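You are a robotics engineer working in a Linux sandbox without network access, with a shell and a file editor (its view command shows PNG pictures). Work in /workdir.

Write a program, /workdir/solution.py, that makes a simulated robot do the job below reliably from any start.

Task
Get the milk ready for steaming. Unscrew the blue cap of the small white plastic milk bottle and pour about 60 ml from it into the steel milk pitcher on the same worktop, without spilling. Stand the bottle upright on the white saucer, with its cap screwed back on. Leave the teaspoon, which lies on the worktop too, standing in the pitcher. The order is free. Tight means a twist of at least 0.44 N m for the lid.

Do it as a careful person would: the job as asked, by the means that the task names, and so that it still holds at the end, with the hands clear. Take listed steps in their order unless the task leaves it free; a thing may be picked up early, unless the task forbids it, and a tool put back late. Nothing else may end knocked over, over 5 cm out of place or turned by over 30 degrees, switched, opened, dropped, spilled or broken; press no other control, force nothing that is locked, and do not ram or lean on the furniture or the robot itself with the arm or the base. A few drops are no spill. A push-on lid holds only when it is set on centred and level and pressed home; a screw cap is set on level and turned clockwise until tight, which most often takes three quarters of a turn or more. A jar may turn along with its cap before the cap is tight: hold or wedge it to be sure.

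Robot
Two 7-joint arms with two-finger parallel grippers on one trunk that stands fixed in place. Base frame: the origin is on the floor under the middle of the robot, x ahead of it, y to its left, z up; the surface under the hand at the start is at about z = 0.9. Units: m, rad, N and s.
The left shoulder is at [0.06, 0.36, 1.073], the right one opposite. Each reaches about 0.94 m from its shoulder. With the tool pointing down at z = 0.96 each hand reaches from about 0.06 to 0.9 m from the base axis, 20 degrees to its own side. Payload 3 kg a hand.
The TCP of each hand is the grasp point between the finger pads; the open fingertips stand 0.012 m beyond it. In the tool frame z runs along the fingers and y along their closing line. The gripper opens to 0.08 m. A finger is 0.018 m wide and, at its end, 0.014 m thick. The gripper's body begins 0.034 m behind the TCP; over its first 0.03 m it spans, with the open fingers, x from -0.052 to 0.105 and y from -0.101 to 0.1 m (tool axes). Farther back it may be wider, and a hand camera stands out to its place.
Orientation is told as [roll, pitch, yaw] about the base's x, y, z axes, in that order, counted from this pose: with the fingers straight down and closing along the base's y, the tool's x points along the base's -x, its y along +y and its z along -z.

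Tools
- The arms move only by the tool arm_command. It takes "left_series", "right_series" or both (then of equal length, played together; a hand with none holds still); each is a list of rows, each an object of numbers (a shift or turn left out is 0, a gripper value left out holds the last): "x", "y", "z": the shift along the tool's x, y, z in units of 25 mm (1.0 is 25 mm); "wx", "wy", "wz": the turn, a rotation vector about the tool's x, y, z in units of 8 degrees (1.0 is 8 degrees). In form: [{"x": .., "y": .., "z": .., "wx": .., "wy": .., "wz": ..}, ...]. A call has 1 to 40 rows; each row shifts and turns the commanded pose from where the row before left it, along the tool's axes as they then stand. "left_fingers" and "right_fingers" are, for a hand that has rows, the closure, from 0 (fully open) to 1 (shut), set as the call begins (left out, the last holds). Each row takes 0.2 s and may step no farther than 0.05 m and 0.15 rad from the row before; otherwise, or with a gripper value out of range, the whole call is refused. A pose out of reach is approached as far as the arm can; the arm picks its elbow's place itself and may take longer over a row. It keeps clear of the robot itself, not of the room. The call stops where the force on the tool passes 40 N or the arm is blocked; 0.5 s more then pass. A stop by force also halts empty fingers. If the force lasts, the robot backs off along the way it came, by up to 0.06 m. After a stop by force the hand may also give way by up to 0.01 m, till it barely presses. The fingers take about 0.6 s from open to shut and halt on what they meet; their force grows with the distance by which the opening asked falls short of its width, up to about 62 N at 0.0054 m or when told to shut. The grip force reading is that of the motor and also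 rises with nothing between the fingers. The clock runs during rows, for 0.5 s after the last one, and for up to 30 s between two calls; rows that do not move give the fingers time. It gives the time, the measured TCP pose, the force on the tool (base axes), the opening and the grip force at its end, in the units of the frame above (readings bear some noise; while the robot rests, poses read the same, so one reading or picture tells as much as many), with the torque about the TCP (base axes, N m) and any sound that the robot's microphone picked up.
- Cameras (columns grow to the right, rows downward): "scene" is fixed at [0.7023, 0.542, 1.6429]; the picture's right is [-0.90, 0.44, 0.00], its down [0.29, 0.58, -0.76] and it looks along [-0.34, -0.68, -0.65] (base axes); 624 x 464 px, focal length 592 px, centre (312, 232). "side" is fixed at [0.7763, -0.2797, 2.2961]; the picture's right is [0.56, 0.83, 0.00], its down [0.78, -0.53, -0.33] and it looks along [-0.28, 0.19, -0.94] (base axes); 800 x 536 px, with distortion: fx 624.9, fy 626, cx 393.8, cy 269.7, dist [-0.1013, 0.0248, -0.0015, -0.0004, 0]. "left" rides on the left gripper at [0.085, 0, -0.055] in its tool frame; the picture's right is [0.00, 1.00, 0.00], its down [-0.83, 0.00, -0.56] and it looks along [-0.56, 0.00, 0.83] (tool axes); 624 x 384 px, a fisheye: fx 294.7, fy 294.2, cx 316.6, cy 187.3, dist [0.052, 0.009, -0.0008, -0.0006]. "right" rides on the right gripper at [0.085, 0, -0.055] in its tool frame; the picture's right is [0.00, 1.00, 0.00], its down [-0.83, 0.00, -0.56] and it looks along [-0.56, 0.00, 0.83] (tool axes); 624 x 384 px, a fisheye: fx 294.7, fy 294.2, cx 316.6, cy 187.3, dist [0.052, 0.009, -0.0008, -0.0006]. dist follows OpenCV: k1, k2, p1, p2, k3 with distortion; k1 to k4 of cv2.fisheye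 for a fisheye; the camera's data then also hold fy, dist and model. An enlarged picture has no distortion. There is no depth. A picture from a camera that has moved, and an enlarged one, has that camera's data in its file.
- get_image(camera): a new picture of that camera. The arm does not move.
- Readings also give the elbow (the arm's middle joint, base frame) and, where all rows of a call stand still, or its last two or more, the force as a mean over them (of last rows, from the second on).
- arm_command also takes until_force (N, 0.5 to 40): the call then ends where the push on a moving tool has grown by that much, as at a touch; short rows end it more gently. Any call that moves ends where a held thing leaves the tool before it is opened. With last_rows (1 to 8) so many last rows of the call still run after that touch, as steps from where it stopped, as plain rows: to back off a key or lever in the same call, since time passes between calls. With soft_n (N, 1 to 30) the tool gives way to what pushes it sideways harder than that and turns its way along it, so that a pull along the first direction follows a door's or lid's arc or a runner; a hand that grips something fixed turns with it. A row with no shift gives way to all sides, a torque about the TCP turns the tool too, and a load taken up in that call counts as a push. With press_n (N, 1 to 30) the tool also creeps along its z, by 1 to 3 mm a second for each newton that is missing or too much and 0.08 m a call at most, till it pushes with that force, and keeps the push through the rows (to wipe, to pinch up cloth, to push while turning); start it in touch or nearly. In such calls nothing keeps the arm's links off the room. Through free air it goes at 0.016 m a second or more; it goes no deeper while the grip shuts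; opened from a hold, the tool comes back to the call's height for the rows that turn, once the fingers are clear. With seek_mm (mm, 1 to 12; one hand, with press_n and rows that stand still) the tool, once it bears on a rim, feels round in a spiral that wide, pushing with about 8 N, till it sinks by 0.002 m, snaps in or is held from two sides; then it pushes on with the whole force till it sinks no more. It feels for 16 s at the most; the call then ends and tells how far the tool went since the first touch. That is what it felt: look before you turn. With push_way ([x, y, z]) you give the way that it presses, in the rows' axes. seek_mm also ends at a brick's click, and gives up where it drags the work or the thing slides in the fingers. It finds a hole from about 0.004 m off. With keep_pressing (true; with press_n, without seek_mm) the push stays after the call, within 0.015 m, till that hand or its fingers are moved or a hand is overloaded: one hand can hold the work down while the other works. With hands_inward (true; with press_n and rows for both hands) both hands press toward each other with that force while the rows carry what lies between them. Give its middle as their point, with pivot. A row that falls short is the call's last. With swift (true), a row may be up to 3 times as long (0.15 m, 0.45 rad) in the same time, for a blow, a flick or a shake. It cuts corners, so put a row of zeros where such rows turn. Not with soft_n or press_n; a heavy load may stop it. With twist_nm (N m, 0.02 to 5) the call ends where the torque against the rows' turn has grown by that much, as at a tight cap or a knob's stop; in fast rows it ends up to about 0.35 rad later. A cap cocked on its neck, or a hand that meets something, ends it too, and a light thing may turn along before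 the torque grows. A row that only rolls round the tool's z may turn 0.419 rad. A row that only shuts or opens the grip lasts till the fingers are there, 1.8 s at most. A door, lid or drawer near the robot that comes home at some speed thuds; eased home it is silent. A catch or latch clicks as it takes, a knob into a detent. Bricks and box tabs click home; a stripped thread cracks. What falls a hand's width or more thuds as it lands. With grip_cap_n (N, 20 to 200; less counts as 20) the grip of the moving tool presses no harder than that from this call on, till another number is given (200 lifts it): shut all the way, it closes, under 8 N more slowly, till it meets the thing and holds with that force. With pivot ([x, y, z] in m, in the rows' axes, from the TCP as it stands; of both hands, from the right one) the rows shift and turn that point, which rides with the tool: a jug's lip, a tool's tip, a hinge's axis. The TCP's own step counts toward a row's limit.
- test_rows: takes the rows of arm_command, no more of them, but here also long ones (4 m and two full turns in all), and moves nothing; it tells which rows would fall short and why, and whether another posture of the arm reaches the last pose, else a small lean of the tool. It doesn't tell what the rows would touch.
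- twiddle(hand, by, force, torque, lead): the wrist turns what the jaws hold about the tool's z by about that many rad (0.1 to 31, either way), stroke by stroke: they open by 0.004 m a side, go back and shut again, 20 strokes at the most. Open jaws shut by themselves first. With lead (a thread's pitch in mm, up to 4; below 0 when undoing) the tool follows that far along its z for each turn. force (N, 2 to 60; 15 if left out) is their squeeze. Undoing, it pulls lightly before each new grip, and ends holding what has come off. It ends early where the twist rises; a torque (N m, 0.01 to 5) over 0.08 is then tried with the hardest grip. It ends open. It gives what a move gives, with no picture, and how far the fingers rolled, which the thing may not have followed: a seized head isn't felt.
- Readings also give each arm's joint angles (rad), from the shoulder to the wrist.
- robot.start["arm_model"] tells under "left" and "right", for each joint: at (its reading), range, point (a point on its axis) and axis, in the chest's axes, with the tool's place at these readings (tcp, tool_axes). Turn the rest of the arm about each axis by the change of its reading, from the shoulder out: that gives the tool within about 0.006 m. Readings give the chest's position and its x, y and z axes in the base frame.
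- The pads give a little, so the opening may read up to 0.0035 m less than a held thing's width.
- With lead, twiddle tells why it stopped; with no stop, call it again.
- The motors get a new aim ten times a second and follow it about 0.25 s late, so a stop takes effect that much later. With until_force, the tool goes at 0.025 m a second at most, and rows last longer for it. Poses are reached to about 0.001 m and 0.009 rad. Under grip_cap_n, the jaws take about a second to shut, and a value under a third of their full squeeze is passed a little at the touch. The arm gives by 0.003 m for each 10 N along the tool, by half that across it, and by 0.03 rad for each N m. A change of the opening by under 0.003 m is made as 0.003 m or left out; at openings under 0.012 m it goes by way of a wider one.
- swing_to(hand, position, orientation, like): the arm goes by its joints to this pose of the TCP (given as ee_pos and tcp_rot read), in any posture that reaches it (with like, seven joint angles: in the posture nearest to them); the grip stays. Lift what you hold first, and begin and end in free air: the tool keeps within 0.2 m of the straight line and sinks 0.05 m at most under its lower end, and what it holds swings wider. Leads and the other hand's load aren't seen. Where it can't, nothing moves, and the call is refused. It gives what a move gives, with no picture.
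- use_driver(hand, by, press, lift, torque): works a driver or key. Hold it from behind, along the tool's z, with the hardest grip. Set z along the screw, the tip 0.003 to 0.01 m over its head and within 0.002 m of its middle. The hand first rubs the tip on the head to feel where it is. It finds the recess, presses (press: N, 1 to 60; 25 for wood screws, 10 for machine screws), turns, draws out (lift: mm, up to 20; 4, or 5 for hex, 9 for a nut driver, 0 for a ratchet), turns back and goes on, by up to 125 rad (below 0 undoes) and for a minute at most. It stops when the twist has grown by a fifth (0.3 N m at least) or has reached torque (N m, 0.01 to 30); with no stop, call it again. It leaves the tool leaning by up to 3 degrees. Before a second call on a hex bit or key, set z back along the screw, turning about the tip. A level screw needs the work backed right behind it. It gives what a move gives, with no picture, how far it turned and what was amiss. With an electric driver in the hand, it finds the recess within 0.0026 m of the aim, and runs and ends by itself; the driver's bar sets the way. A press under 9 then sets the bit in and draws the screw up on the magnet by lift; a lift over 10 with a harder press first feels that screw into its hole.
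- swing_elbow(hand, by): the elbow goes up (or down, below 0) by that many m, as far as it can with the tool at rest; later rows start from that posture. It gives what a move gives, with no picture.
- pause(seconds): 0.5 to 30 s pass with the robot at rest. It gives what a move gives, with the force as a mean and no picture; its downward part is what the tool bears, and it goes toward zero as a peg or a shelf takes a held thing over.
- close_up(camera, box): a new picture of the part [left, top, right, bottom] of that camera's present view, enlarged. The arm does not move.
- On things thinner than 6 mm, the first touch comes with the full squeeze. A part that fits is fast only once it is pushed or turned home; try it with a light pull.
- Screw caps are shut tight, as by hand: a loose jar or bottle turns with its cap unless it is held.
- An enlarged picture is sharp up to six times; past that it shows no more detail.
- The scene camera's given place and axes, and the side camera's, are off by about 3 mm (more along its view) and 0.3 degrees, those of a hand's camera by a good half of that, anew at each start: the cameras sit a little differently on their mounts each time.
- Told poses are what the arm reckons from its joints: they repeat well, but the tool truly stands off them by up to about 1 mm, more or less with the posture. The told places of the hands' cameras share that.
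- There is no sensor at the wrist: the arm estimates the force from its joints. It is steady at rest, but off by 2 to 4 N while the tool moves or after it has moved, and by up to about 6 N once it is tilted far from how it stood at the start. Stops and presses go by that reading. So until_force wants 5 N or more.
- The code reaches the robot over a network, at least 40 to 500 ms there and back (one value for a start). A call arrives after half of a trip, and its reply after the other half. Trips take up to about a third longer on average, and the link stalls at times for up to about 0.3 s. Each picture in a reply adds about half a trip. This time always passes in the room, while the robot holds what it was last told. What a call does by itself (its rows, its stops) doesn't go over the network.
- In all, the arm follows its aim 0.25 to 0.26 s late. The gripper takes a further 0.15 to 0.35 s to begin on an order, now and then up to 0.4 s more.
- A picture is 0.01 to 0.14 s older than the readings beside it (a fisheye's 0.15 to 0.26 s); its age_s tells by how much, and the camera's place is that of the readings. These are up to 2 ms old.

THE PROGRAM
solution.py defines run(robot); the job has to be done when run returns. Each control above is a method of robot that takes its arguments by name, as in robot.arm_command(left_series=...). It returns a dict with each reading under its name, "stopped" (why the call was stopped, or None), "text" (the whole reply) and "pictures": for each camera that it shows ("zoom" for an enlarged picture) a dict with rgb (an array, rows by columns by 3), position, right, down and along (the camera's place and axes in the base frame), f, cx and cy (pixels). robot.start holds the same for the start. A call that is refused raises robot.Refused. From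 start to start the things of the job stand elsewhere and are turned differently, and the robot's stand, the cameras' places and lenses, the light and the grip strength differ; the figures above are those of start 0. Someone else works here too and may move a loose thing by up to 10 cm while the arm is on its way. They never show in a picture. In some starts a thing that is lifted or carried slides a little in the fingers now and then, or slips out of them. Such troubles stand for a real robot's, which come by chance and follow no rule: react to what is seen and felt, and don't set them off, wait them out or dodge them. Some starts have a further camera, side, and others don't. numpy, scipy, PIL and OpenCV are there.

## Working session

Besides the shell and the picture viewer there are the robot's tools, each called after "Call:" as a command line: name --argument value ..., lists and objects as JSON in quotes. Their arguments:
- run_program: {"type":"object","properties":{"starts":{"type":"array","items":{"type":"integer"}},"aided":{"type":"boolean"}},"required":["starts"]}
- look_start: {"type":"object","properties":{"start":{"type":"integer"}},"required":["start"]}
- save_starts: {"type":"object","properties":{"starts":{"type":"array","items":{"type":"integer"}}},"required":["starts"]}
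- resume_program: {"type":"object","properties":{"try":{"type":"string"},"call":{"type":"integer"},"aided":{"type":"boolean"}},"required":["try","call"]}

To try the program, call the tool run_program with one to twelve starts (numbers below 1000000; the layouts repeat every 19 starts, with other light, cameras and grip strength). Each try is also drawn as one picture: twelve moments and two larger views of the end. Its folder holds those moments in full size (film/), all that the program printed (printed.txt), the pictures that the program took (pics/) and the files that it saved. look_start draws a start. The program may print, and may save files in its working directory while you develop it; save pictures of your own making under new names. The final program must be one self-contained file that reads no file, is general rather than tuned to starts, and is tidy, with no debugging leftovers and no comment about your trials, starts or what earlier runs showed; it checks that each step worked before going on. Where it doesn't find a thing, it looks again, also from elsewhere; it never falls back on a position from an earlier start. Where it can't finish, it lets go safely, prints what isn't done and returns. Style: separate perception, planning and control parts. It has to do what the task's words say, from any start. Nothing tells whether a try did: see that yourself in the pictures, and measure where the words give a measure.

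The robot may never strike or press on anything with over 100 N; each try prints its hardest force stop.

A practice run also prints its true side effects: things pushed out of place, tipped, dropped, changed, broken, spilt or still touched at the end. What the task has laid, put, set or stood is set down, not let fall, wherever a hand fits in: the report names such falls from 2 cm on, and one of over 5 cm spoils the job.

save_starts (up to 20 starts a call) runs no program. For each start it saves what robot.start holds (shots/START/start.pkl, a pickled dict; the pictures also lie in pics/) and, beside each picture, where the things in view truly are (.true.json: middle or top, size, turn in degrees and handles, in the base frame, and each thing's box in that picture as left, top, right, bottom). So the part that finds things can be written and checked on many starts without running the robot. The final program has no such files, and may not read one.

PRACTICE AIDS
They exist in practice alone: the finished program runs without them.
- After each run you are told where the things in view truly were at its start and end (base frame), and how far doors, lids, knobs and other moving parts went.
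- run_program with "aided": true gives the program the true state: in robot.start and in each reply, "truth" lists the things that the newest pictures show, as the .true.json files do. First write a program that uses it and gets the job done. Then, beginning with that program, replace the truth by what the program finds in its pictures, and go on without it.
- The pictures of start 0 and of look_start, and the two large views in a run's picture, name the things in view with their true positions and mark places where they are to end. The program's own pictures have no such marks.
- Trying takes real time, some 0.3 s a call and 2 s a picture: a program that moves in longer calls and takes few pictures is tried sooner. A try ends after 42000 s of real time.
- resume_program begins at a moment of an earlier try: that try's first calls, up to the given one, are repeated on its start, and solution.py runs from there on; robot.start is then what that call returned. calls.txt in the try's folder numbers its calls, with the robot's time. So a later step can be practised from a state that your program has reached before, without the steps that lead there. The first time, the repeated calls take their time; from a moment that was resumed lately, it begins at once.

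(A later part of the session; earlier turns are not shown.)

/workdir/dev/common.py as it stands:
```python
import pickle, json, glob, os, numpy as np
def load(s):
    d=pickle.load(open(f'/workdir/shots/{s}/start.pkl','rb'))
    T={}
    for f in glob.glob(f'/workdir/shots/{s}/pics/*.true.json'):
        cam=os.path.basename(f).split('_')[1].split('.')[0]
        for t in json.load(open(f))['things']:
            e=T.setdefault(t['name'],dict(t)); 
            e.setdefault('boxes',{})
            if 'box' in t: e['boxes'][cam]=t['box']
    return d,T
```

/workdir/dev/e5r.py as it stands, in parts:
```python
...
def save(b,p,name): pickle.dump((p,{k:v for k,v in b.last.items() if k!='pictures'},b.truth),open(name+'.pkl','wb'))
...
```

```bash
cd /workdir/dev; cat s_f.py
```

```text
# ============================================================================================ job

LOOK_RADIUS = {'bottle': 0.05, 'lying bottle': 0.11, 'pitcher': 0.07, 'saucer': 0.085, 'spoon': 0.095, 'cap': 0.05}
GOOD_FIT = {'bottle': 0.45, 'lying bottle': 0.34, 'pitcher': 0.4, 'saucer': 0.4, 'spoon': 0.33, 'cap': 0.4}
HELD_FIT, LEVEL_FIT, HANDLE_CONTRAST = 0.4, 0.25, 0.25
# For each hold: the openings of the fingers between which it is sound, and the force of the grip.
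GRIPS = {'bottle': (0.03, 0.046, 45), 'cap': (0.036, 0.046, 45), 'body': (0.058, 0.074, 50),
         'spoon': (0.0008, 0.03, 60)}
MAY_SHARE_A_PLACE = {'bottle': ['saucer', 'lying bottle'], 'lying bottle': ['saucer', 'bottle', 'spoon'],
                     'saucer': ['bottle'], 'cap': ['saucer'], 'pitcher': ['spoon'], 'spoon': []}
OTHER_POSTURE = {'bottle': 'lying bottle', 'lying bottle': 'bottle'}
ATTEMPTS = 7


class Job:
    """The steps of the job. Each takes up the work from wherever a trouble has left it."""

    def __init__(self, robot):
        self.body, self.planner = Body(robot), Planner(robot.start)
        self.places, self.in_doubt, self.span = {}, set(), None
        self.cap_is_tight = True
        self.spoon_grip = None
        self.levels = []

    # ---- looking

    def survey(self):
        """Looks over the whole worktop with both hands."""
        body, wides, zooms = self.body, [], []
        body.move_both({hand: pose_at([body.pose(hand)[0], SURVEY[0][hand][1], 1.31]) for hand in HANDS})
        for stop in SURVEY:
            body.move_both(stop)
            for hand in HANDS:
                wides.append(body.look(hand))
                if not stop[hand][3]:
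                    zooms.append(body.zoom_box(hand, (160, 0, 472, 300)))
        views, body.trim = wides + zooms, calibrate(wides)
        for view in views:
            view.mount(body.trim[view.camera])
        bare = bare_worktop(wides)
        self.span = front, back = worktop_span(bare)
        for name in 'bottle', 'saucer', 'pitcher', 'spoon':
            guesses = self.plausible(name, search(name, views, (front, -0.45), (back - 0.05, 0.36)))
            fits = [max((refine(name, view, guess) for view in views), key=lambda found: found[1])
                    for guess in guesses]
            if not fits:
                raise Trouble(f'the {name} is not to be seen')
            self.places[name] = max(fits, key=lambda found: min(found[1], GOOD_FIT[name]))[0]
        self.planner.room = Room(self.places, *map_worktop(bare, self.places.values()))

    def plausible(self, name, guesses):
        """The guesses at a thing's place that lie on the worktop, where no other thing is.

        The worktop's edge looks like a spoon's handle, so the spoon is taken to lie well clear of it."""
        taken = [place for each, place in self.places.items() if each not in [name, *MAY_SHARE_A_PLACE[name]]]
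        front, back = self.span[0] + (0.045 if name == 'spoon' else 0.015), self.span[1] - 0.015
        return [self.resting(name, guess) for guess in guesses
                if front < guess[0] < back and all(apart(guess, place) > 0.035 for place in taken)]

    def resting(self, name, place):
        on_saucer = name != 'saucer' and 'saucer' in self.places and apart(place, self.places['saucer']) < 0.04
        return np.r_[at_height(place, TABLE + SAUCER_FLOOR * on_saucer), place[3]]

    def spot(self, name, hand, near):
        """Finds a thing near a place in a hand's present view; tells whether it did."""
        wide = self.body.look(hand)
        for guesses in lambda: [near], lambda: self.plausible(name, search(name, [wide], near - 0.14, near + 0.14, 3)):
            for guess in guesses():
                close = self.body.zoom(wide, guess[:3] + OUTLINES[name][0][0][0, 2] * Z, LOOK_RADIUS[name])
                place, fit = refine(name, close, guess) if close else (None, 0)
                if fit > GOOD_FIT[name]:
                    self.places[name] = place
                    self.in_doubt.discard(name)
                    return True
        return False

    def find(self, name, hand):
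        """Looks for a thing from one side after another, and then all over the worktop."""
        last = self.places[name]
        sweep = [(place, 0) for place in sorted(SWEEP, key=lambda place: apart(place, last))]
        self.in_doubt.add(name)
        for place, attempt in [(last, 0), (last, 1), (last, 2), *sweep, (last, 3), (last, 4), (last, 5)]:
            option = self.choose(self.planner.viewpoints(hand, place, self.body.load(hand), attempt), needed=False)
            if not option:
                continue
            self.go(option)
            if self.spot(name, hand, place):
                return
            if name in OTHER_POSTURE and self.spot(OTHER_POSTURE[name], hand, place):
                del self.places[name]
                raise Trouble(f'the {name} has turned out to be the {OTHER_POSTURE[name]}')
        raise Trouble(f'the {name} is not to be seen')

    def measure(self, hand, eye):
        """Sees with a hand's camera how the bottle or the cap lies in the fingers; tells whether it could."""
        body = self.body
        hold, pose = body.hold[hand], body.pose(hand)
        axes, origin = hold.place(pose)
        view = body.zoom(body.look(eye), origin - 0.008 * Z, 0.04)
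        axes, origin, fit = locate_held(hold.name, view, axes, origin, axes_of(pose)[:, 1]) if view else (0, 0, 0)
        if fit > HELD_FIT:
            body.hold[hand] = Hold(hold.name, pose, axes, origin)
        return fit > HELD_FIT

    def mind_load(self, option):
        """Trims an option to how the bottle or the cap now lies in the fingers."""
        before = self.body.hold[option.hand]
        if before and before.name != 'spoon' and self.measure(option.hand, option.hand):
            option.adapt(before, self.body.hold[option.hand])

    def still_there(self, name, option, eye):
        """Whether the thing that an option aims at is seen in its place. Trims the option to it."""
        before = self.places[name]
        if not self.spot(name, eye, before):
            self.in_doubt.add(name)
            return False
        after = self.places[name]
        if apart(before, after) + (0.02 if name == 'pitcher' else 0.06) * abs(wrap(after[3] - before[3])) > 0.012:
            return False
        option.follow(before, np.r_[after[:3], before[3]] if name in ROUND_TOPS else after)
        return True

    def watch_pitcher(self, option, needed):
        """Posts the other hand where it sees into the pitcher while an option is carried out."""
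        planner, hold = self.planner, self.body.hold[option.hand]
        swept = planner.swept(option, self.body.joints(option.hand), hold)
        lookout = self.choose(planner.lookouts(option, hold), swept, needed)
        if needed or lookout and lookout.cost < 10:
            self.go(lookout)
            planner.used_lookouts.append(lookout.eye)
            if not self.still_there('pitcher', option, lookout.hand):
                raise Trouble('the pitcher is not where it was')

    # ---- getting about

    def choose(self, options, avoid=NO_LOAD, needed=True):
        """The best option that the robot can carry out."""
        body, arms = self.body, self.planner.arms
        avoid = {other(hand): np.vstack([avoid, body.balls(hand), arms[hand].forearm(body.joints(hand))])
                 for hand in HANDS}
        for option in self.planner.rank(options, body.state(), avoid)[:12]:
            if body.can_follow(option.hand, option.route + option.poses[1:] + option.onward):
                return option
        if needed:
            raise Trouble('no clear way was found')
        return None

    def raise_elbow(self, hand):
        """Brings up an elbow that has sunk, so that the forearm stays over the clutter."""
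        sag = self.planner.arms[hand].elbow_sag(self.body.joints(hand))
        if sag > 0.015:
            self.body.call('swing_elbow', hand=hand, by=float(sag))

    def go(self, option):
        """Takes a hand to an option's first pose; what it has lifted off the worktop is carried low."""
        body, hand, low = self.body, option.hand, None
        self.raise_elbow(hand)
        if body.holds(hand) in RESTING:
            low = self.choose(self.planner.carries(option, body.pose(hand), body.hold[hand]), needed=False)
        body.move(hand, *(low.route + low.poses[1:] if low else option.route))

    def travel(self, hand, goal, height):
        start = self.body.pose(hand)
        if np.abs(start - goal).max() > 0.01:
            self.raise_elbow(hand)
            self.body.move(hand, *self.planner.arms[hand].route(start, goal, height))

    def park(self, *hands):
        for hand in hands:
            self.travel(hand, PARK[hand], 1.3)

    def approach(self, name, options, hand):
        """Takes a hand along the best option to its last pose but one, with an eye on the thing."""
        hidden_before = False
        for _ in range(6):
            if name in self.in_doubt:
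                self.find(name, hand)
            option = self.choose(options())
            if option.hand != hand:
                self.park(hand)
            hand = option.hand
            self.go(option)
            self.mind_load(option)
            if self.still_there(name, option, hand):
                if not self.body.hold[hand]:
                    self.body.fingers(hand, option.gap)
                self.body.move(hand, option.poses[1], pace=0.7)
                if self.still_there(name, option, hand) or hidden_before and name in self.in_doubt:
                    self.in_doubt.discard(name)
                    return option
                hidden_before = name in self.in_doubt
                self.body.move(hand, option.poses[0], pace=0.7)
        raise Trouble(f'the {name} does not stay in place')

    def take(self, hand, hold):
        """Shuts a hand, and makes sure that it has the thing."""
        least, most, force = GRIPS[hold.name]
        self.body.fingers(hand, 0, force, rows=9)
        if not self.body.grips(hand, least, most):
            self.body.fingers(hand, min(most + 0.02, 0.08))
            raise Trouble(f'the {hand} hand did not get hold of the {hold.name}')
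        self.body.hold[hand] = hold

    def put_down(self, option):
        """Ends a setting: lowers the held thing till it stands, lets go and draws the hand away."""
        body, hand, name = self.body, option.hand, self.body.holds(option.hand)
        body.move(hand, shifted(option.poses[2], 0.008 * Z), pace=0.6)
        if not body.touch(hand, shifted(option.poses[2], -0.012 * Z), 7.0):
            raise Trouble(f'the {name} met nothing to stand on')
        body.hold[hand] = None
        self.places[name] = option.place * [1, 1, 1, name == 'spoon']
        body.fingers(hand, body.gap(hand) + 0.018 if name == 'spoon' else 0.07)
        body.move(hand, shifted(body.pose(hand), 0.035 * Z), pace=0.7)

    def put_aside(self, hand, goal):
        """Puts what a hand holds down where either hand can take it to the goal."""
        hold = self.body.hold[hand]
        spots = self.planner.relay_spots(0.1 if hold.name == 'spoon' else 0.07, goal)
        option = self.choose(self.planner.settings(hand, hold, spots))
        self.go(option)
        self.mind_load(option)
        self.put_down(option)

    # ---- the bottle

    def lift(self, name, hand, *onward):
        """Takes the loose cap, or the bottle by its cap, such that the hand also reaches the places that follow."""
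        body = self.body
        option = self.approach(name, lambda: self.planner.cap_grasps(hand, name, onward), hand)
        if body.touch(hand, option.poses[2], 8.0) and body.pose(hand)[2] > option.poses[2][2] + 0.003:
            raise Trouble(f'the {hand} hand met something on its way down to the cap')
        pose = body.pose(hand)
        self.take(hand, Hold(name, pose, turn(Z, pose[3]), self.places[name][:3] + ROUND_TOPS[name][1] * Z))
        del self.places[name]
        body.move(hand, shifted(pose, 0.028 * Z), pace=0.5)
        self.measure(hand, hand)

    def raise_fallen_bottle(self):
        """If the bottle lies on its side, takes it with the right hand and brings it upright to the meeting place."""
        body = self.body
        if 'lying bottle' in self.places:
            self.park('left')
            option = self.approach('lying bottle', self.planner.body_grasps, 'right')
            if body.touch('right', option.poses[2], 8.0, 0.003) and body.pose('right')[2] > option.poses[2][2] + 0.006:
                raise Trouble('the right hand met something on its way down to the bottle')
            self.take('right', BODY_HOLD)
            del self.places['lying bottle']
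            body.move('right', option.poses[1], pace=0.7)
            self.travel('right', WAY_IN[0], WAY_IN[0][2])
            body.move('right', WAY_IN[1], STATION)

    def bring_bottle(self, hand, *onward):
        """Gets the closed bottle to hang from this hand, from the other one or from the worktop."""
        body = self.body
        if not self.cap_is_tight:
            raise Trouble('the open bottle has been dropped')
        if not body.holder('bottle') and self.planner.cap_pitch(hand, self.places['bottle']) is None:
            self.park(hand)
            self.lift('bottle', other(hand))
        if body.holds(other(hand)) == 'bottle':
            self.put_aside(other(hand), onward[0])
        if body.holds(hand) != 'bottle':
            self.park(other(hand))
            self.lift('bottle', hand, *onward)

    def hand_over(self):
        """Gives the bottle that hangs from the left hand to the right one, which takes it by its body."""
        body = self.body
        self.park('right')
        option = self.choose([self.planner.offering(body.hold['left'])])
        self.go(option)
        self.mind_load(option)
        body.move('left', option.poses[0])
        body.fingers('right', 0.08, rows=1)
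        body.move('right', *WAY_IN)
        body.move('right', STATION, pace=0.5)
        self.take('right', Hold('body', body.pose('right'), turn(Z, np.pi / 2), MEETING))
        if np.linalg.norm(body.pose('left')[4:]) > 0.05:
            self.grip_top()

    def hand_back(self):
        """If the right hand has the bottle's body, leaves the bottle to hang from the left hand."""
        body = self.body
        if body.holds('right') == 'body':
            if not body.hold['left']:
                self.grip_top()
            body.hold['right'] = None
            body.fingers('right', 0.08)
            body.move('right', shifted(body.pose('right'), -0.09 * Y), pace=0.6)
            body.move('right', WAY_IN[0], PARK['right'])

    def lip(self):
        return self.body.hold['right'].place(self.body.pose('right'))[1]

    def present_bottle(self, aside=(0.02, 0)):
        """Holds the bottle upright at the meeting place, with the left hand over it."""
        now, upright = self.body.pose('right'), self.body.hold['right'].pose_for(MEETING, np.pi / 2)
< truncated lines 298-308 >
...re."""
        for aside in (0.02, 0), (0.02, 0.015), (0.01, -0.015):
            self.present_bottle(aside)
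            if self.measure('right', 'left') and (not self.body.hold['left'] or self.measure('left', 'left')):
                return
        raise Trouble('the top of the bottle or the cap is not to be seen')

    def grip_top(self):
        """Centres the open left hand on the top of the bottle that the right hand holds, and shuts it."""
        body = self.body
        body.hold['left'] = None
        body.fingers('left', 0.07)
        self.view_bottle()
        self.present_bottle()
        grasp = pose_at(self.lip() + (CAP_GRASP - BOTTLE_HEIGHT) * Z, -np.pi / 2)
        body.move('left', shifted(grasp, 0.04 * Z), grasp, pace=0.8)
        self.shut_on_top()

    def shut_on_top(self):
        pose = self.body.pose('left')
        self.take('left', Hold('bottle', pose, turn(Z, pose[3]), pose[:3] + (CAP_TOP - CAP_GRASP) * Z))
        self.measure('left', 'left')

    def unscrew(self):
        body = self.body
        body.hold['left'], self.cap_is_tight = None, False
        for _ in range(2):
            if 'come off' in body.twiddle('left', by=-12.0, force=45, torque=2.0, lead=-3)['text']:
                pose = body.pose('left')
                body.hold['left'] = Hold('cap', pose, turn(Z, pose[3]), pose[:3] + (CAP_TOP - CAP_GRASP) * Z)
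                body.move('left', shifted(pose, 0.03 * Z), pace=0.4)
                return
        raise Trouble('the cap did not come off')

    def take_cap(self):
        """Gets the cap into the left hand: off the bottle, or from wherever it fell."""
        body = self.body
        if not body.hold['left']:
            self.present_bottle()
            if cap_shows(body.look('left'), self.lip()):
                self.places.pop('cap', None)
                self.grip_top()
            else:
                self.places.setdefault('cap', np.r_[at_height(MEETING, TABLE), 0])
                self.in_doubt.add('cap')
                self.hold_bottle_aside()
                self.lift('cap', 'left')
        if body.holds('left') == 'bottle':
            self.unscrew()

    def open_bottle(self):
        self.raise_fallen_bottle()
        if self.body.holds('right') != 'body':
            self.bring_bottle('left', at_height(MEETING, TABLE))
            self.hand_over()
        self.take_cap()
        self.view_bottle()

    def tighten(self, least_roll):
        """Turns the cap, by at least so much, until it is tight; then takes hold of it."""
        self.body.hold['left'] = None
        reply = self.body.twiddle('left', by=14.0, force=30, torque=0.65, lead=3)
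        if 'rose to the torque' not in reply['text'] or reply['fingers rolled'] < least_roll:
            raise Trouble('the cap did not run down its thread')
        self.shut_on_top()

    def screw_cap_on(self):
        body = self.body
        self.open_bottle()
        self.view_bottle()
        seat = body.hold['left'].pose_for(self.lip() + 0.006 * Z, 0)
        body.move('left', shifted(seat, 0.04 * Z), shifted(seat, 0.016 * Z), pace=0.6)
        body.touch('left', shifted(seat, -0.008 * Z), 6.0)
        if body.pose('left')[2] > seat[2] + 0.004:
            body.play({'left': [body.pose('left')] * 5}, press_n=8, seek_mm=4)
        self.tighten(2.5)
        grip_is_shallow = body.hold['left'].origin[2] > 0.003
        if grip_is_shallow:
            self.grip_top()
            self.tighten(0)
        pose = body.pose('left')
        if not body.touch('left', shifted(pose, 0.015 * Z), 8.0):
            body.hold['left'] = Hold('cap', pose, *body.hold['left'].place(pose))
            body.move('left', shifted(pose, 0.04 * Z), pace=0.4)
            raise Trouble('the cap did not stand a light pull')
        self.cap_is_tight = True
        body.move('left', pose)

    def close_bottle(self):
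        if not self.cap_is_tight:
            self.screw_cap_on()

    def stand_bottle(self):
        body, saucer = self.body, self.places['saucer']
        hand = 'left' if self.planner.cap_pitch('left', saucer) == 0 else 'right'
        self.raise_fallen_bottle()
        self.hand_back()
        self.bring_bottle(hand, saucer)
        self.put_down(self.approach('saucer', lambda: self.planner.settings(
            hand, body.hold[hand], [(self.places['saucer'][:3] + SAUCER_FLOOR * Z, 0)]), hand))
        self.find('bottle', hand)
        if apart(self.places['bottle'], self.places['saucer']) > 0.015:
            raise Trouble('the bottle does not stand in the middle of the saucer')

    # ---- pouring

    def pour(self):
        body = self.body
        self.open_bottle()
        if 'pitcher' in self.in_doubt:
            self.hold_bottle_aside()
            self.find('pitcher', 'left')
            self.view_bottle()
        self.travel('left', STAND_BY, STAND_BY[2])
        option = self.choose(self.planner.pours(body.hold['right'], body.joints('right')))
        self.go(option)
        self.watch_pitcher(option, needed=True)
        try:
            body.move('right', option.poses[1], pace=0.5)
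            if not self.still_there('pitcher', option, 'left') and 'pitcher' not in self.in_doubt:
                raise Trouble('the pitcher is not where it was')
            self.fill(option.heading)
        finally:
            self.raise_elbow('right')
            body.move('right', option.poses[0], pace=0.5)

    def gauge(self, wide):
        """Reads the level in the pitcher; tells how much has been poured in all."""
        pitcher, anywhere = self.places['pitcher'], (0.025, 0.08)
        expected = self.levels[-1] + np.array([-0.002, 0.008]) if self.levels else anywhere
        for bounds in expected, anywhere:
            view = self.body.zoom(wide, pitcher[:3] + 0.07 * Z, 0.05)
            height, fit = milk_level(view, pitcher, *bounds) if view else (0, 0)
            if fit > LEVEL_FIT:
                self.levels.append(height)
                self.in_doubt.discard('pitcher')
                return milk_below(height) - milk_below(np.median(self.levels[:3]))
        self.in_doubt.add('pitcher')
        raise Trouble('the level of the milk is not to be seen')

    def fill(self, heading):
        """Tilts the bottle bit by bit, while the left hand's camera follows the level in the pitcher."""
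        body, wide, tilts = self.body, self.body.look('left'), [TILTS[0]]
        poses = np.array([self.planner.pour_pose(body.hold['right'], heading, tilt)[0] for tilt in TILTS])

        def tip(onward):
            tilts.extend(onward)
            if body.play({'right': [np.array([np.interp(tilt, TILTS, each) for each in poses.T]) for tilt in onward]}):
                raise Trouble('the pouring hand was stopped')

        poured, tilt = self.gauge(wide), np.radians(38)
        try:
            for _ in range(3):
                if poured > TARGET_ML - 5:
                    return
                self.raise_elbow('right')
                tip(np.linspace(tilts[-1], tilt, 7)[1:])
                dosing, wait = Dosing(tilt, body.readings['clock'] - 1.5, poured), None
                for _ in range(40):
                    poured = self.gauge(wide)
                    wait = dosing.update(body.readings['clock'], poured)
                    if wait is not None:
                        break
                    tip(np.linspace(tilts[-1], dosing.tilt, 3)[1:])
                tilt = tilts[-1]
                tip([tilt] * int(round((wait or 0) / 0.2)) + list(tilt - np.radians([7, 13, 16, 16, 16, 16, 16])))
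                poured = self.gauge(wide)
            if poured < TARGET_ML - 10:
                raise Trouble('too little milk has come out')
        finally:
            tip(np.linspace(tilts[-1], TILTS[0], 2 + int((tilts[-1] - TILTS[0]) / 0.07))[1:])

    # ---- the spoon

    def nearer_hand(self, name):
        return 'left' if self.places[name][1] > 0 else 'right'

    def kind_of_pinch(self):
        """The most useful kind of pinch for which the spoon lies well; None if there is none."""
        for kind, most in ('stand', 12), ('carry', np.inf), ('reach', np.inf):
            option = self.choose(self.planner.spoon_grasps(self.places['spoon'], kind), needed=False)
            if option and option.cost < most:
                return kind
        return None

    def lift_spoon(self, kind):
        body = self.body
        option = self.approach('spoon', lambda: self.planner.spoon_grasps(self.places['spoon'], kind),
                               self.nearer_hand('spoon'))
        hand, grasp = option.hand, option.poses[2]
        touched = body.touch(hand, shifted(grasp, -0.005 * Z), 5.0)
        if body.pose(hand)[2] > grasp[2] + 0.003:
            touched = body.touch(hand, shifted(grasp, -0.005 * Z), 6.0)
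        if touched:
            body.move(hand, shifted(body.pose(hand), 0.0007 * Z))
        self.take(hand, option.hold)
        del self.places['spoon']
        self.spoon_grip = kind
        body.move(hand, shifted(body.pose(hand), 0.028 * Z), pace=0.5)

    def rake_spoon(self):
        """Draws the spoon over the worktop to where it may be pinched."""
        body = self.body
        option = self.approach('spoon', lambda: self.planner.spoon_rakes(self.places['spoon']),
                               self.nearer_hand('spoon'))
        hand = option.hand
        body.touch(hand, shifted(option.poses[2], -0.005 * Z), 5.0)
        start = shifted(body.pose(hand), 0.001 * Z)
        self.places['spoon'] = self.places['spoon'] + np.r_[0.7 * option.stroke, 0]
        self.in_doubt.add('spoon')
        body.move(hand, start)
        body.touch(hand, shifted(start, option.stroke), 12.0, 0.004)
        body.move(hand, shifted(body.pose(hand), 0.035 * Z), pace=0.6)

    def fetch_spoon(self):
        """Gets the spoon into a hand that can stand it, laying it down in a better place first if need be."""
        for _ in range(8):
            hand = self.body.holder('spoon')
            if hand and self.spoon_grip == 'stand':
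                return hand
            if hand:
                self.put_aside(hand, [0.55, 0])
                continue
            self.park(*HANDS)
            if 'spoon' in self.in_doubt:
                self.find('spoon', self.nearer_hand('spoon'))
                continue
            kind = self.kind_of_pinch()
            if kind:
                self.lift_spoon(kind)
            else:
                self.rake_spoon()
        raise Trouble('the spoon cannot be taken so as to stand it')

    def spoon_stands(self, hand):
        """Whether a look from above shows the spoon's handle in the pitcher."""
        self.park(other(hand))
        self.body.fingers(hand, 0.08, rows=1)
        self.find('pitcher', hand)
        pitcher = self.places['pitcher']
        view = self.body.zoom(self.body.look(hand), pitcher[:3] + RIM_HEIGHT * Z, 0.05)
        return view is not None and handle_contrast(view, pitcher) > HANDLE_CONTRAST

    def stand_spoon(self):
        body = self.body
        maybe_in = 'spoon' in self.in_doubt and apart(self.places['spoon'], self.places['pitcher']) < 0.08
        if maybe_in and self.spoon_stands(self.nearer_hand('pitcher')):
            return
        hand = self.fetch_spoon()
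        self.park(other(hand))
        lost = 'pitcher' in self.in_doubt
        if lost:
            self.find('pitcher', hand)
        option = self.choose(self.planner.spoon_standings(hand, body.hold[hand]), needed=False)
        if not option:
            self.spoon_grip = 'carry'
            raise Trouble('the spoon cannot be stood from this grip')
        self.go(option)
        if not lost:
            self.watch_pitcher(option, needed=False)
        if body.touch(hand, option.poses[1], 7.0, 0.004):
            body.move(hand, option.poses[0], pace=0.6)
            self.spoon_grip = 'carry'
            raise Trouble('the spoon met something on its way into the pitcher')
        body.touch(hand, 1.8 * option.poses[2] - 0.8 * option.poses[1], 5.0)
        body.hold[hand], self.places['spoon'] = None, self.places['pitcher']
        self.in_doubt.add('spoon')
        body.fingers(hand, 0.014)
        back = shifted(body.pose(hand), -0.04 * axes_of(body.pose(hand))[:, 2])
        body.move(hand, back, self.planner.arms[hand].drawn_in(shifted(back, 0.12 * Z)), pace=0.6)
        if not self.spoon_stands(hand):
            raise Trouble('the spoon does not show in the pitcher')

    # ---- troubles

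    def recover(self):
        """Finds out what the hands still hold, and draws empty hands back from what they were at."""
        body = self.body
        body.call('pause', seconds=1.5)
        for hand in HANDS:
            hold, pose = body.hold[hand], body.pose(hand)
            if hold and not body.grips(hand, *GRIPS[hold.name][:2]):
                body.hold[hand], name = None, 'bottle' if hold.name == 'body' else hold.name
                if name != 'bottle' or body.holds(other(hand)) not in ('bottle', 'body'):
                    self.places[name] = self.resting(name, np.r_[hold.place(pose)[1], 0])
                    self.in_doubt.add(name)
            self.raise_elbow(hand)
            if not body.hold[hand] and pose[2] < 1.28:
                back = self.planner.arms[hand].drawn_in(shifted(pose, -0.09 * axes_of(pose)[:, 2]))
                body.play({hand: body.eased(hand, [back], 0.6)})

    def attempt(self, step):
        """Tries a step until it works; tells whether it did."""
        for number in range(ATTEMPTS):
            try:
                if number:
                    self.recover()
                if number > 1:
                    self.park(*[hand for hand in HANDS if not self.body.hold[hand]])
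                step()
                return True
            except Trouble as trouble:
                print('Trouble:', trouble)
        return False

    def let_go(self):
        """Puts down whatever the hands hold, and takes them out of the way."""
        body = self.body
        self.recover()
        for hand in HANDS:
            if body.holds(hand) in ('cap', 'spoon'):
                if body.holds('right') == 'body':
                    self.hold_bottle_aside()
                self.put_aside(hand, MEETING)
        self.hand_back()
        if body.holder('bottle'):
            self.put_aside(body.holder('bottle'), MEETING)
        self.park(*HANDS)


def run(robot):
    job = Job(robot)
    steps = [(job.survey, 'finding the things'), (job.pour, 'pouring the milk'),
             (job.close_bottle, 'screwing the cap back on'), (job.stand_bottle, 'standing the bottle on the saucer'),
             (job.stand_spoon, 'standing the spoon in the pitcher')]
    while steps and job.attempt(steps[0][0]):
        del steps[0]
    if not job.attempt(job.let_go):
        steps.append((job.let_go, 'getting the hands clear'))
    if steps:
        print('Not done:', ', '.join(words for _, words in steps))
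```

```bash
cd /workdir/runs/034_start76010; cut -c1-170 calls.txt | sed -n 120,260p | tr '\n' ';'; echo; ls pics | grep png | tail -40 | tr '\n' ' '; cat /workdir/dev/mont.py
```

```text
120 257.9 s get_image;121 258.2 s close_up;122 259.6 s arm_command;123 261.4 s arm_command;124 263.5 s arm_command;125 265.0 s arm_command;126 265.3 s test_rows;127 267.6 s arm_command;128 267.8 s get_image;129 268.1 s close_up;130 273.7 s arm_command;131 274.0 s test_rows;132 274.3 s test_rows;133 282.4 s arm_command;134 282.6 s get_image;135 283.0 s close_up;136 285.5 s arm_command;137 287.8 s arm_command;138 288.1 s get_image;139 288.3 s close_up;140 292.6 s arm_command;141 293.9 s arm_command;142 296.8 s arm_command;143 298.5 s arm_command;144 298.9 s test_rows;145 299.5 s test_rows;146 308.2 s arm_command;147 308.5 s test_rows;148 314.5 s arm_command;149 314.7 s get_image;150 315.1 s close_up;151 315.5 s close_up;152 315.8 s close_up;153 318.2 s pause;154 320.0 s swing_elbow;155 321.9 s arm_command;156 327.4 s arm_command;157 327.7 s test_rows;158 328.1 s test_rows;159 336.0 s arm_command;160 336.2 s get_image;161 336.6 s close_up;162 337.0 s close_up;163 337.4 s test_rows;164 339.1 s swing_elbow;165 339.4 s test_rows;166 341.5 s arm_command;167 341.7 s get_image;168 342.0 s close_up;169 342.5 s test_rows;170 343.0 s test_rows;171 350.8 s arm_command;172 357.1 s arm_command;173 359.7 s arm_command;174 361.6 s arm_command;175 364.9 s arm_command;176 366.4 s arm_command;177 366.6 s test_rows;178 368.4 s swing_elbow;179 374.9 s arm_command;180 375.1 s get_image;181 375.4 s close_up;182 375.8 s get_image;183 376.1 s close_up;184 378.5 s pause;185 380.4 s arm_command;186 381.9 s swing_elbow;187 386.2 s arm_command;
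094_zoom.png 096_zoom.png 098_zoom.png 100_zoom.png 103_zoom.png 110_left.png 111_zoom.png 112_left.png 114_zoom.png 115_left.png 116_zoom.png 117_left.png 118_zoom.png 124_left.png 125_zoom.png 136_left.png 137_zoom.png 138_left.png 139_zoom.png 141_left.png 142_zoom.png 150_left.png 151_zoom.png 157_left.png 158_zoom.png 161_left.png 162_zoom.png 174_right.png 175_zoom.png 176_zoom.png 177_zoom.png 186_left.png 187_zoom.png 188_zoom.png 193_left.png 194_zoom.png 207_left.png 208_zoom.png 209_left.png 210_zoom.png from common import *
import cv2,sys
def mont(ims,cols,name):
    h=max(i.shape[0] for i in ims); w=max(i.shape[1] for i in ims)
    rows=(len(ims)+cols-1)//cols
    M=np.zeros((rows*h,cols*w,3),np.uint8)
    for k,i in enumerate(ims):
        if i.ndim==2: i=np.dstack([i]*3)
        M[k//cols*h:k//cols*h+i.shape[0],k%cols*w:k%cols*w+i.shape[1]]=i
    cv2.imwrite(name,M[:,:,::-1])
if __name__=='__main__':
    for cam in ['scene','left','right']:
        ims=[]
        for s in range(1,10):
            d,T=load(s); im=d['pictures'][cam]['rgb'].copy(); cv2.putText(im,str(s),(5,25),0,0.8,(255,255,0),2); ims.append(im)
        mont(ims,3,f'out/m_{cam}_a.png')
        ims=[]
        for s in range(10,19):
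            d,T=load(s); im=d['pictures'][cam]['rgb'].copy(); cv2.putText(im,str(s),(5,25),0,0.8,(255,255,0),2); ims.append(im)
        mont(ims,3,f'out/m_{cam}_b.png')
```

```bash
cd /workdir/dev; python3 - <<'E'
from PIL import Image
d='/workdir/runs/034_start76010/pics/'
fs=['174_right','175_zoom','176_zoom','186_left','187_zoom','193_left','194_zoom','208_zoom']
S=Image.new('RGB',(1600,700))
for n,f in enumerate(fs):
    im=Image.open(d+f+'.png').convert('RGB'); im.thumbnail((398,348)); S.paste(im,(n%4*400,n//4*350))
S.save('out/c.png')
E
```

```text
(no output)
```

View /workdir/dev/out/c.png

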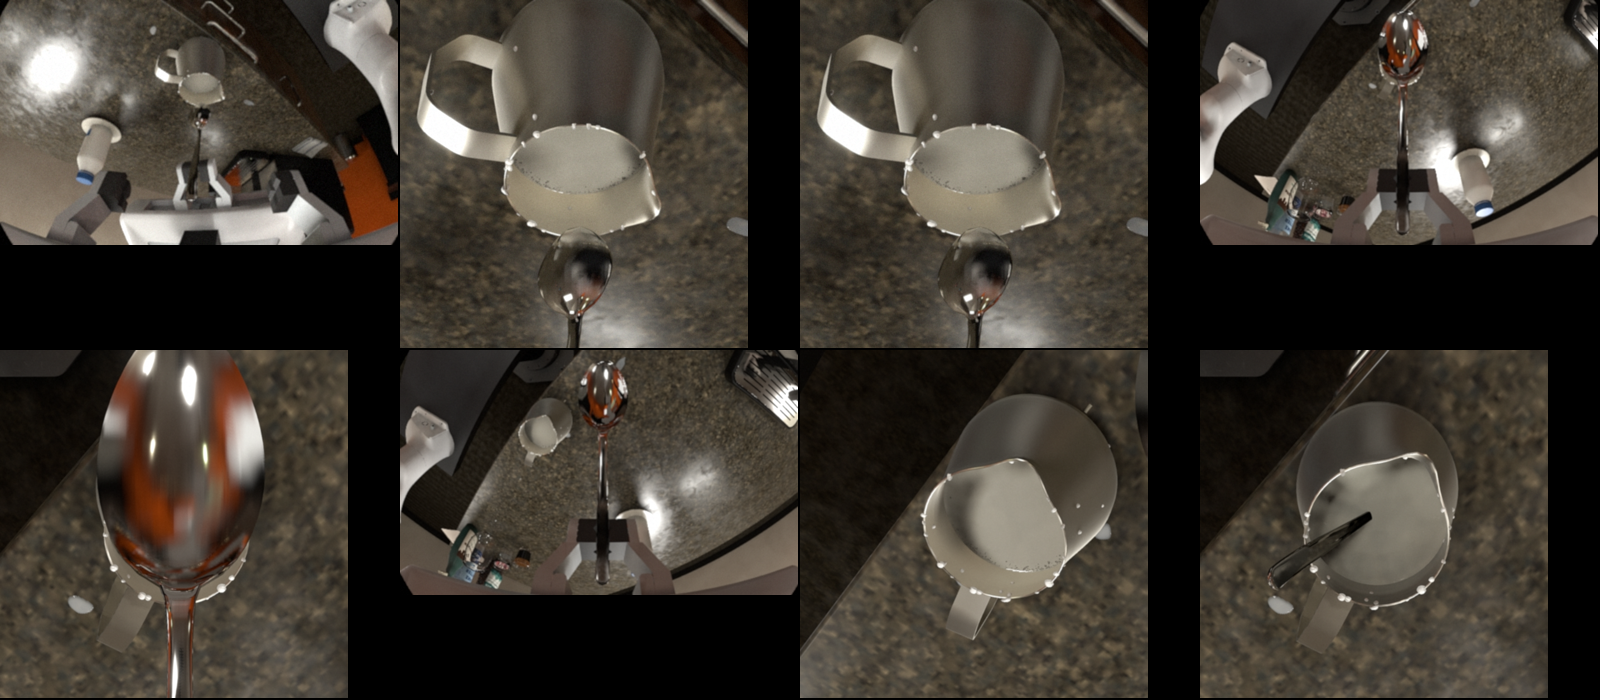

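```bash
cd /workdir/dev; cat s_a.py s_b.py
```

```text
"""Get the milk ready for steaming.

The left hand lifts the bottle by its cap and the right hand takes its body. The left hand unscrews
the cap and watches the level in the pitcher while the right hand pours. The cap is screwed on again,
the bottle is stood on the saucer and the teaspoon is stood in the pitcher.

Parts: geometry, perception (pictures to places), planning (places to poses), control (poses to
motion) and the job, which strings them together. Units are m, rad, N and ml, in the base frame.
"""
import itertools

import cv2
import numpy as np
from scipy.optimize import least_squares
from scipy.spatial.distance import cdist
from scipy.spatial.transform import Rotation

# ======================================================================================= geometry

Y, Z = np.eye(3)[1:]
DOWN = np.diag([-1.0, 1.0, -1.0])
HANDS = ('left', 'right')
TABLE = 0.9
CAMERA = np.array([0.085, 0, -0.055])


def unit(vector):
    return vector / np.linalg.norm(vector)


def level(angle):
    """The horizontal unit vector (or vectors) at this bearing."""
    return np.stack([np.cos(angle), np.sin(angle), np.zeros_like(angle, dtype=float)], -1)


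def bearing(vector):
    return np.arctan2(vector[1], vector[0])


def wrap(angle):
    return (angle + np.pi) % (2 * np.pi) - np.pi


def turn(axis, angle):
    return Rotation.from_rotvec(np.asarray(axis, float) * angle).as_matrix()


def at_height(point, z):
    return np.array([point[0], point[1], z])


def apart(first, second):
    """The distance between two points as seen from above."""
    return np.hypot(first[0] - second[0], first[1] - second[1])


def pose_at(position, heading=0.0, pitch=0.0, roll=0.0):
    """A tool pose as six numbers that can be blended: position, heading and tilt.

    With no tilt the fingers point down and the camera looks along the heading; pitch swings the
    fingers that way too."""
    return np.r_[position, heading, roll, -pitch]


def axes_of(pose):
    return turn(Z, pose[3]) @ turn([pose[4], pose[5], 0], 1.0) @ DOWN


def pose_of(position, axes, heading_near):
    _, _, z, w = Rotation.from_matrix(axes @ DOWN).as_quat()
    heading = heading_near + wrap(2 * np.arctan2(z, w) - heading_near)
    return np.r_[position, heading, Rotation.from_matrix(turn(Z, -heading) @ axes @ DOWN).as_rotvec()[:2]]


def shifted(pose, shift):
    return pose + np.r_[shift, 0, 0, 0]


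def to_base(pose, local):
    return pose[:3] + local @ axes_of(pose).T


def to_tool(pose, point):
    return (point - pose[:3]) @ axes_of(pose)


def steps_between(first, second, stride, swing):
    change = second - first
    angle = abs(change[3]) + np.linalg.norm(change[4:])
    return max(1, int(np.ceil(max(np.linalg.norm(change[:3]) / stride, angle / swing))))


def balls_at(pose, balls):
    """Balls (x, y, z, radius) that ride with the tool, in the base frame."""
    return np.c_[to_base(pose, balls[:, :3]), balls[:, 3]]


def headroom(balls):
    """How far the lowest of the balls is over the worktop."""
    return (balls[:, 2] - balls[:, 3]).min() - TABLE


def other(hand):
    return HANDS[hand == 'left']


def finger_balls(gap):
    return np.array([(0, side * (gap / 2 + out), z, radius) for side in (1, -1)
                     for out, z, radius in ((0.007, 0.004, 0.011), (0.009, -0.008, 0.012),
                                            (0.016, -0.02, 0.012), (0.02, -0.031, 0.012))])


HAND_BALLS = np.array(
    [(0, y, -0.056, 0.025) for y in np.linspace(-0.08, 0.08, 7)]
    + [(0, y, -0.088, 0.033) for y in np.linspace(-0.072, 0.072, 5)]
    + [(-0.035, 0, -0.07, 0.026), (0.055, 0, -0.09, 0.015), (0.092, 0, -0.066, 0.026),
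       (0, 0.06, -0.125, 0.04), (0, -0.06, -0.125, 0.04), (0, 0, -0.14, 0.05), (0, 0, -0.2, 0.055)])
# Balls that cover a forearm: how far back from the wrist, how far out along the wrist's hinge, and radius.
FOREARM_BALLS = np.array([(0.38, 0, 0.065), (0.3, 0, 0.065), (0.23, 0, 0.065), (0.17, 0.05, 0.055), (0.09, 0.08, 0.04),
                          (0, 0.075, 0.06), (0, 0, 0.06)])


# ===================================================================================== perception

def blur(image, sigma):
    return cv2.GaussianBlur(image, (0, 0), sigma)


class View:
    """A picture with its camera's place and lens. `trim` corrects the camera's mounting."""

    def __init__(self, picture, camera, trim):
        self.picture, self.camera = picture, camera
        self.mount(trim)
        rgb = picture['rgb'].astype(np.float32)
        self.grey = np.log(rgb.mean(2) + 10)
        self.blue = (rgb[..., 2] - rgb[..., 0]) / (rgb[..., 2] + rgb[..., 0] + 20)
        self.free = np.zeros(self.grey.shape, np.uint8)
        self.free[2:-2, 2:-2] = 1

    def mount(self, trim):
        axes = np.array([self.picture[key] for key in ('right', 'down', 'along')], float).T
        self.position = np.asarray(self.picture['position'], float) + axes @ trim[:3]
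        self.axes = axes @ turn(trim[3:], 1.0)

    def hide(self, balls):
        """Leaves out the parts of the picture that these balls (x, y, z, radius) cover."""
        for ball in balls:
            way = ball[:3] - self.position
            reach = np.linalg.norm(way)
            if reach > 1.1 * ball[3] and way @ self.axes[:, 2] > ball[3] * (self.picture.get('model') != 'fisheye'):
                across = unit(np.cross(way, self.axes[:, 2] + 0.01 * self.axes[:, 0]))
                circle = level(np.arange(0, 2 * np.pi, 0.3))[:, :2] @ [across, np.cross(way / reach, across)]
                edge = self.project(ball[:3] + circle * ball[3] / np.sqrt(1 - (ball[3] / reach) ** 2))
                cv2.fillPoly(self.free, [np.clip(edge, -1e4, 1e4).astype(np.int32)], 0)
        return self

    def project(self, points):
        lens = self.picture
        x, y, z = np.moveaxis((points - self.position) @ self.axes, -1, 0)
        if lens.get('model') == 'fisheye':
            radius = np.hypot(x, y)
            angle = np.arctan2(radius, z)
            scale = angle * np.polyval([*lens['dist'][::-1], 1.0], angle ** 2) / np.maximum(radius, 1e-9)
        else:
            scale = 1 / np.maximum(z, 1e-6)
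        return np.stack([lens['cx'] + lens['f'] * x * scale,
                         lens['cy'] + lens.get('fy', lens['f']) * y * scale], -1)

    def sample(self, image, points):
        """The image's values at a 2-D array of points, and which of these are in sight."""
        pixels = np.clip(self.project(points), -1e4, 1e4).astype(np.float32)
        values = cv2.remap(image, pixels, None, cv2.INTER_LINEAR, borderMode=cv2.BORDER_REPLICATE)
        return values, cv2.remap(self.free, pixels, None, cv2.INTER_NEAREST) > 0

    def pixel_size(self, point):
        return np.linalg.norm(point - self.position) / self.picture['f']


class Grid:
    """A horizontal raster with rows along x and columns along y."""

    def __init__(self, low, high, step):
        self.low, self.step = np.array(low[:2], float), step
        self.xy = np.stack(np.meshgrid(*[np.arange(a, b, step) for a, b in zip(low[:2], high)],
                                       indexing='ij'), -1)
        self.shape = self.xy.shape[:2]

    def points(self, z):
        return np.dstack([self.xy, np.full(self.shape, z)])

    def cells(self, points):
        index = np.rint((points[..., :2] - self.low) / self.step).astype(int)
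        return tuple(np.moveaxis(np.clip(index, 0, np.array(self.shape) - 1), -1, 0))


WORKTOP = Grid((0.2, -0.7), (1.1, 0.6), 0.0015)


def grain(view):
    """The worktop's speckle as this view would show it from straight above, at unit contrast."""
    flat, inside = view.sample(view.grey, WORKTOP.points(TABLE))
    band = blur(flat, 1.2) - blur(flat, 4)
    return band / np.sqrt(blur(band * band, 4) + 1e-4) * cv2.erode(inside.astype(np.uint8), np.ones((7, 7)))


def match_grain(first, second, half=14, reach=7):
    """Pairs of raster cells at which two grain images show the same patch."""
    pairs = []
    edge = half + reach
    for row, col in itertools.product(*[range(edge, size - edge, 3 * half) for size in first.shape]):
        patch = first[row - half:row + half + 1, col - half:col + half + 1]
        window = second[row - edge:row + edge + 1, col - edge:col + edge + 1]
        if not (patch.all() and window.all()):
            continue
        score = cv2.matchTemplate(window, patch, cv2.TM_CCOEFF_NORMED)
        i, j = np.unravel_index(score.argmax(), score.shape)
        if score[i, j] > 0.6 and 0 < i < 2 * reach and 0 < j < 2 * reach:
            shift = [i + vertex(*score[i - 1:i + 2, j]), j + vertex(*score[i, j - 1:j + 2])]
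            pairs.append([(row, col), np.add((row, col), shift) - reach])
    return np.reshape(pairs, (-1, 2, 2))


def vertex(before, peak, after):
    """Where, from -0.5 to 0.5, the parabola through three samples peaks."""
    return np.clip(0.5 * (after - before) / np.maximum(2 * peak - before - after, 1e-9), -0.5, 0.5)


def calibrate(views):
    """The mounting error of each hand camera, from patches of the worktop seen in several views."""
    grains = [grain(view) for view in views]
    owners, spots = [], []
    for i, j in itertools.combinations(range(len(views)), 2):
        pairs = match_grain(grains[i], grains[j])
        owners += [(i, j)] * len(pairs)
        spots += list(WORKTOP.low + pairs * WORKTOP.step)
    if len(spots) < 50:
        return {hand: np.zeros(6) for hand in HANDS}
    owners = np.array(owners)
    spots = np.dstack([spots, np.full(owners.shape, TABLE)])
    spread = np.r_[np.tile([0.002] * 3 + [0.003] * 3, 2), np.tile([0.0003] * 3 + [0.0005] * 3, len(views))]
    rays = spots - np.array([view.position for view in views])[owners]

    def misfit(scaled):
        errors = (scaled * spread).reshape(-1, 6)
        origins, turns = [], []
        for view, own in zip(views, errors[2:]):
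            trim = errors[HANDS.index(view.camera)] + own
            origins.append(view.position + view.axes @ trim[:3])
            turns.append(view.axes @ trim[3:])
        origin, ray = np.array(origins)[owners], rays + np.cross(np.array(turns)[owners], rays)
        hit = origin[..., :2] + ray[..., :2] * (TABLE - origin[..., 2:]) / ray[..., 2:]
        gap = (hit[:, 0] - hit[:, 1]).ravel() / 0.0005
        return np.r_[gap / (1 + gap ** 2) ** 0.25, scaled]

    errors = least_squares(misfit, np.zeros(len(spread))).x * spread
    return dict(zip(HANDS, errors[:12].reshape(2, 6)))


def disc(radius):
    size = 2 * int(radius / WORKTOP.step) + 1
    return cv2.getStructuringElement(cv2.MORPH_ELLIPSE, (size, size))


def bare_worktop(views):
    """The cells of the worktop at which two views from well apart show the same speckle."""
    grains = [grain(view) for view in views]
    power = [blur(image * image, 6) + 0.1 for image in grains]
    agreement = np.zeros(WORKTOP.shape, np.float32)
    for i, j in itertools.combinations(range(len(views)), 2):
        if np.linalg.norm(views[i].position - views[j].position) > 0.1:
            agreement = np.maximum(agreement, blur(grains[i] * grains[j], 6) / np.sqrt(power[i] * power[j]))
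    return agreement > 0.55


def worktop_span(bare):
    """The x of the worktop's front and back edge."""
    central = np.abs(WORKTOP.xy[0, :, 1]) < 0.25
    breaks = np.flatnonzero(np.r_[True, bare[1:-1, central].mean(1) < 0.4, True])
    longest = np.diff(breaks).argmax()
    return WORKTOP.xy[breaks[longest:longest + 2], 0, 0]


def map_worktop(bare, places):
    """Two maps of distances, the given places left aside: to anything that isn't bare worktop, and
    to the clutter at its sides."""
    taken = cv2.morphologyEx(1 - bare.astype(np.uint8), cv2.MORPH_CLOSE, disc(0.018))
    taken = cv2.morphologyEx(taken, cv2.MORPH_OPEN, disc(0.013))
    for place in places:
        taken[np.linalg.norm(WORKTOP.xy - place[:2], axis=-1) < 0.07] = 0
    front, back = worktop_span(bare)
    x = WORKTOP.xy[..., 0]
    taken[x < front] = 1
    _, labels = cv2.connectedComponents(taken * ((x > front + 0.025) & (x < back - 0.025)))
    clutter = np.isin(labels, labels[:, [0, -1]]) & (labels > 0)
    return [cv2.distanceTransform(1 - mask.astype(np.uint8), cv2.DIST_L2, 5) * WORKTOP.step
            for mask in (taken, clutter)]
```

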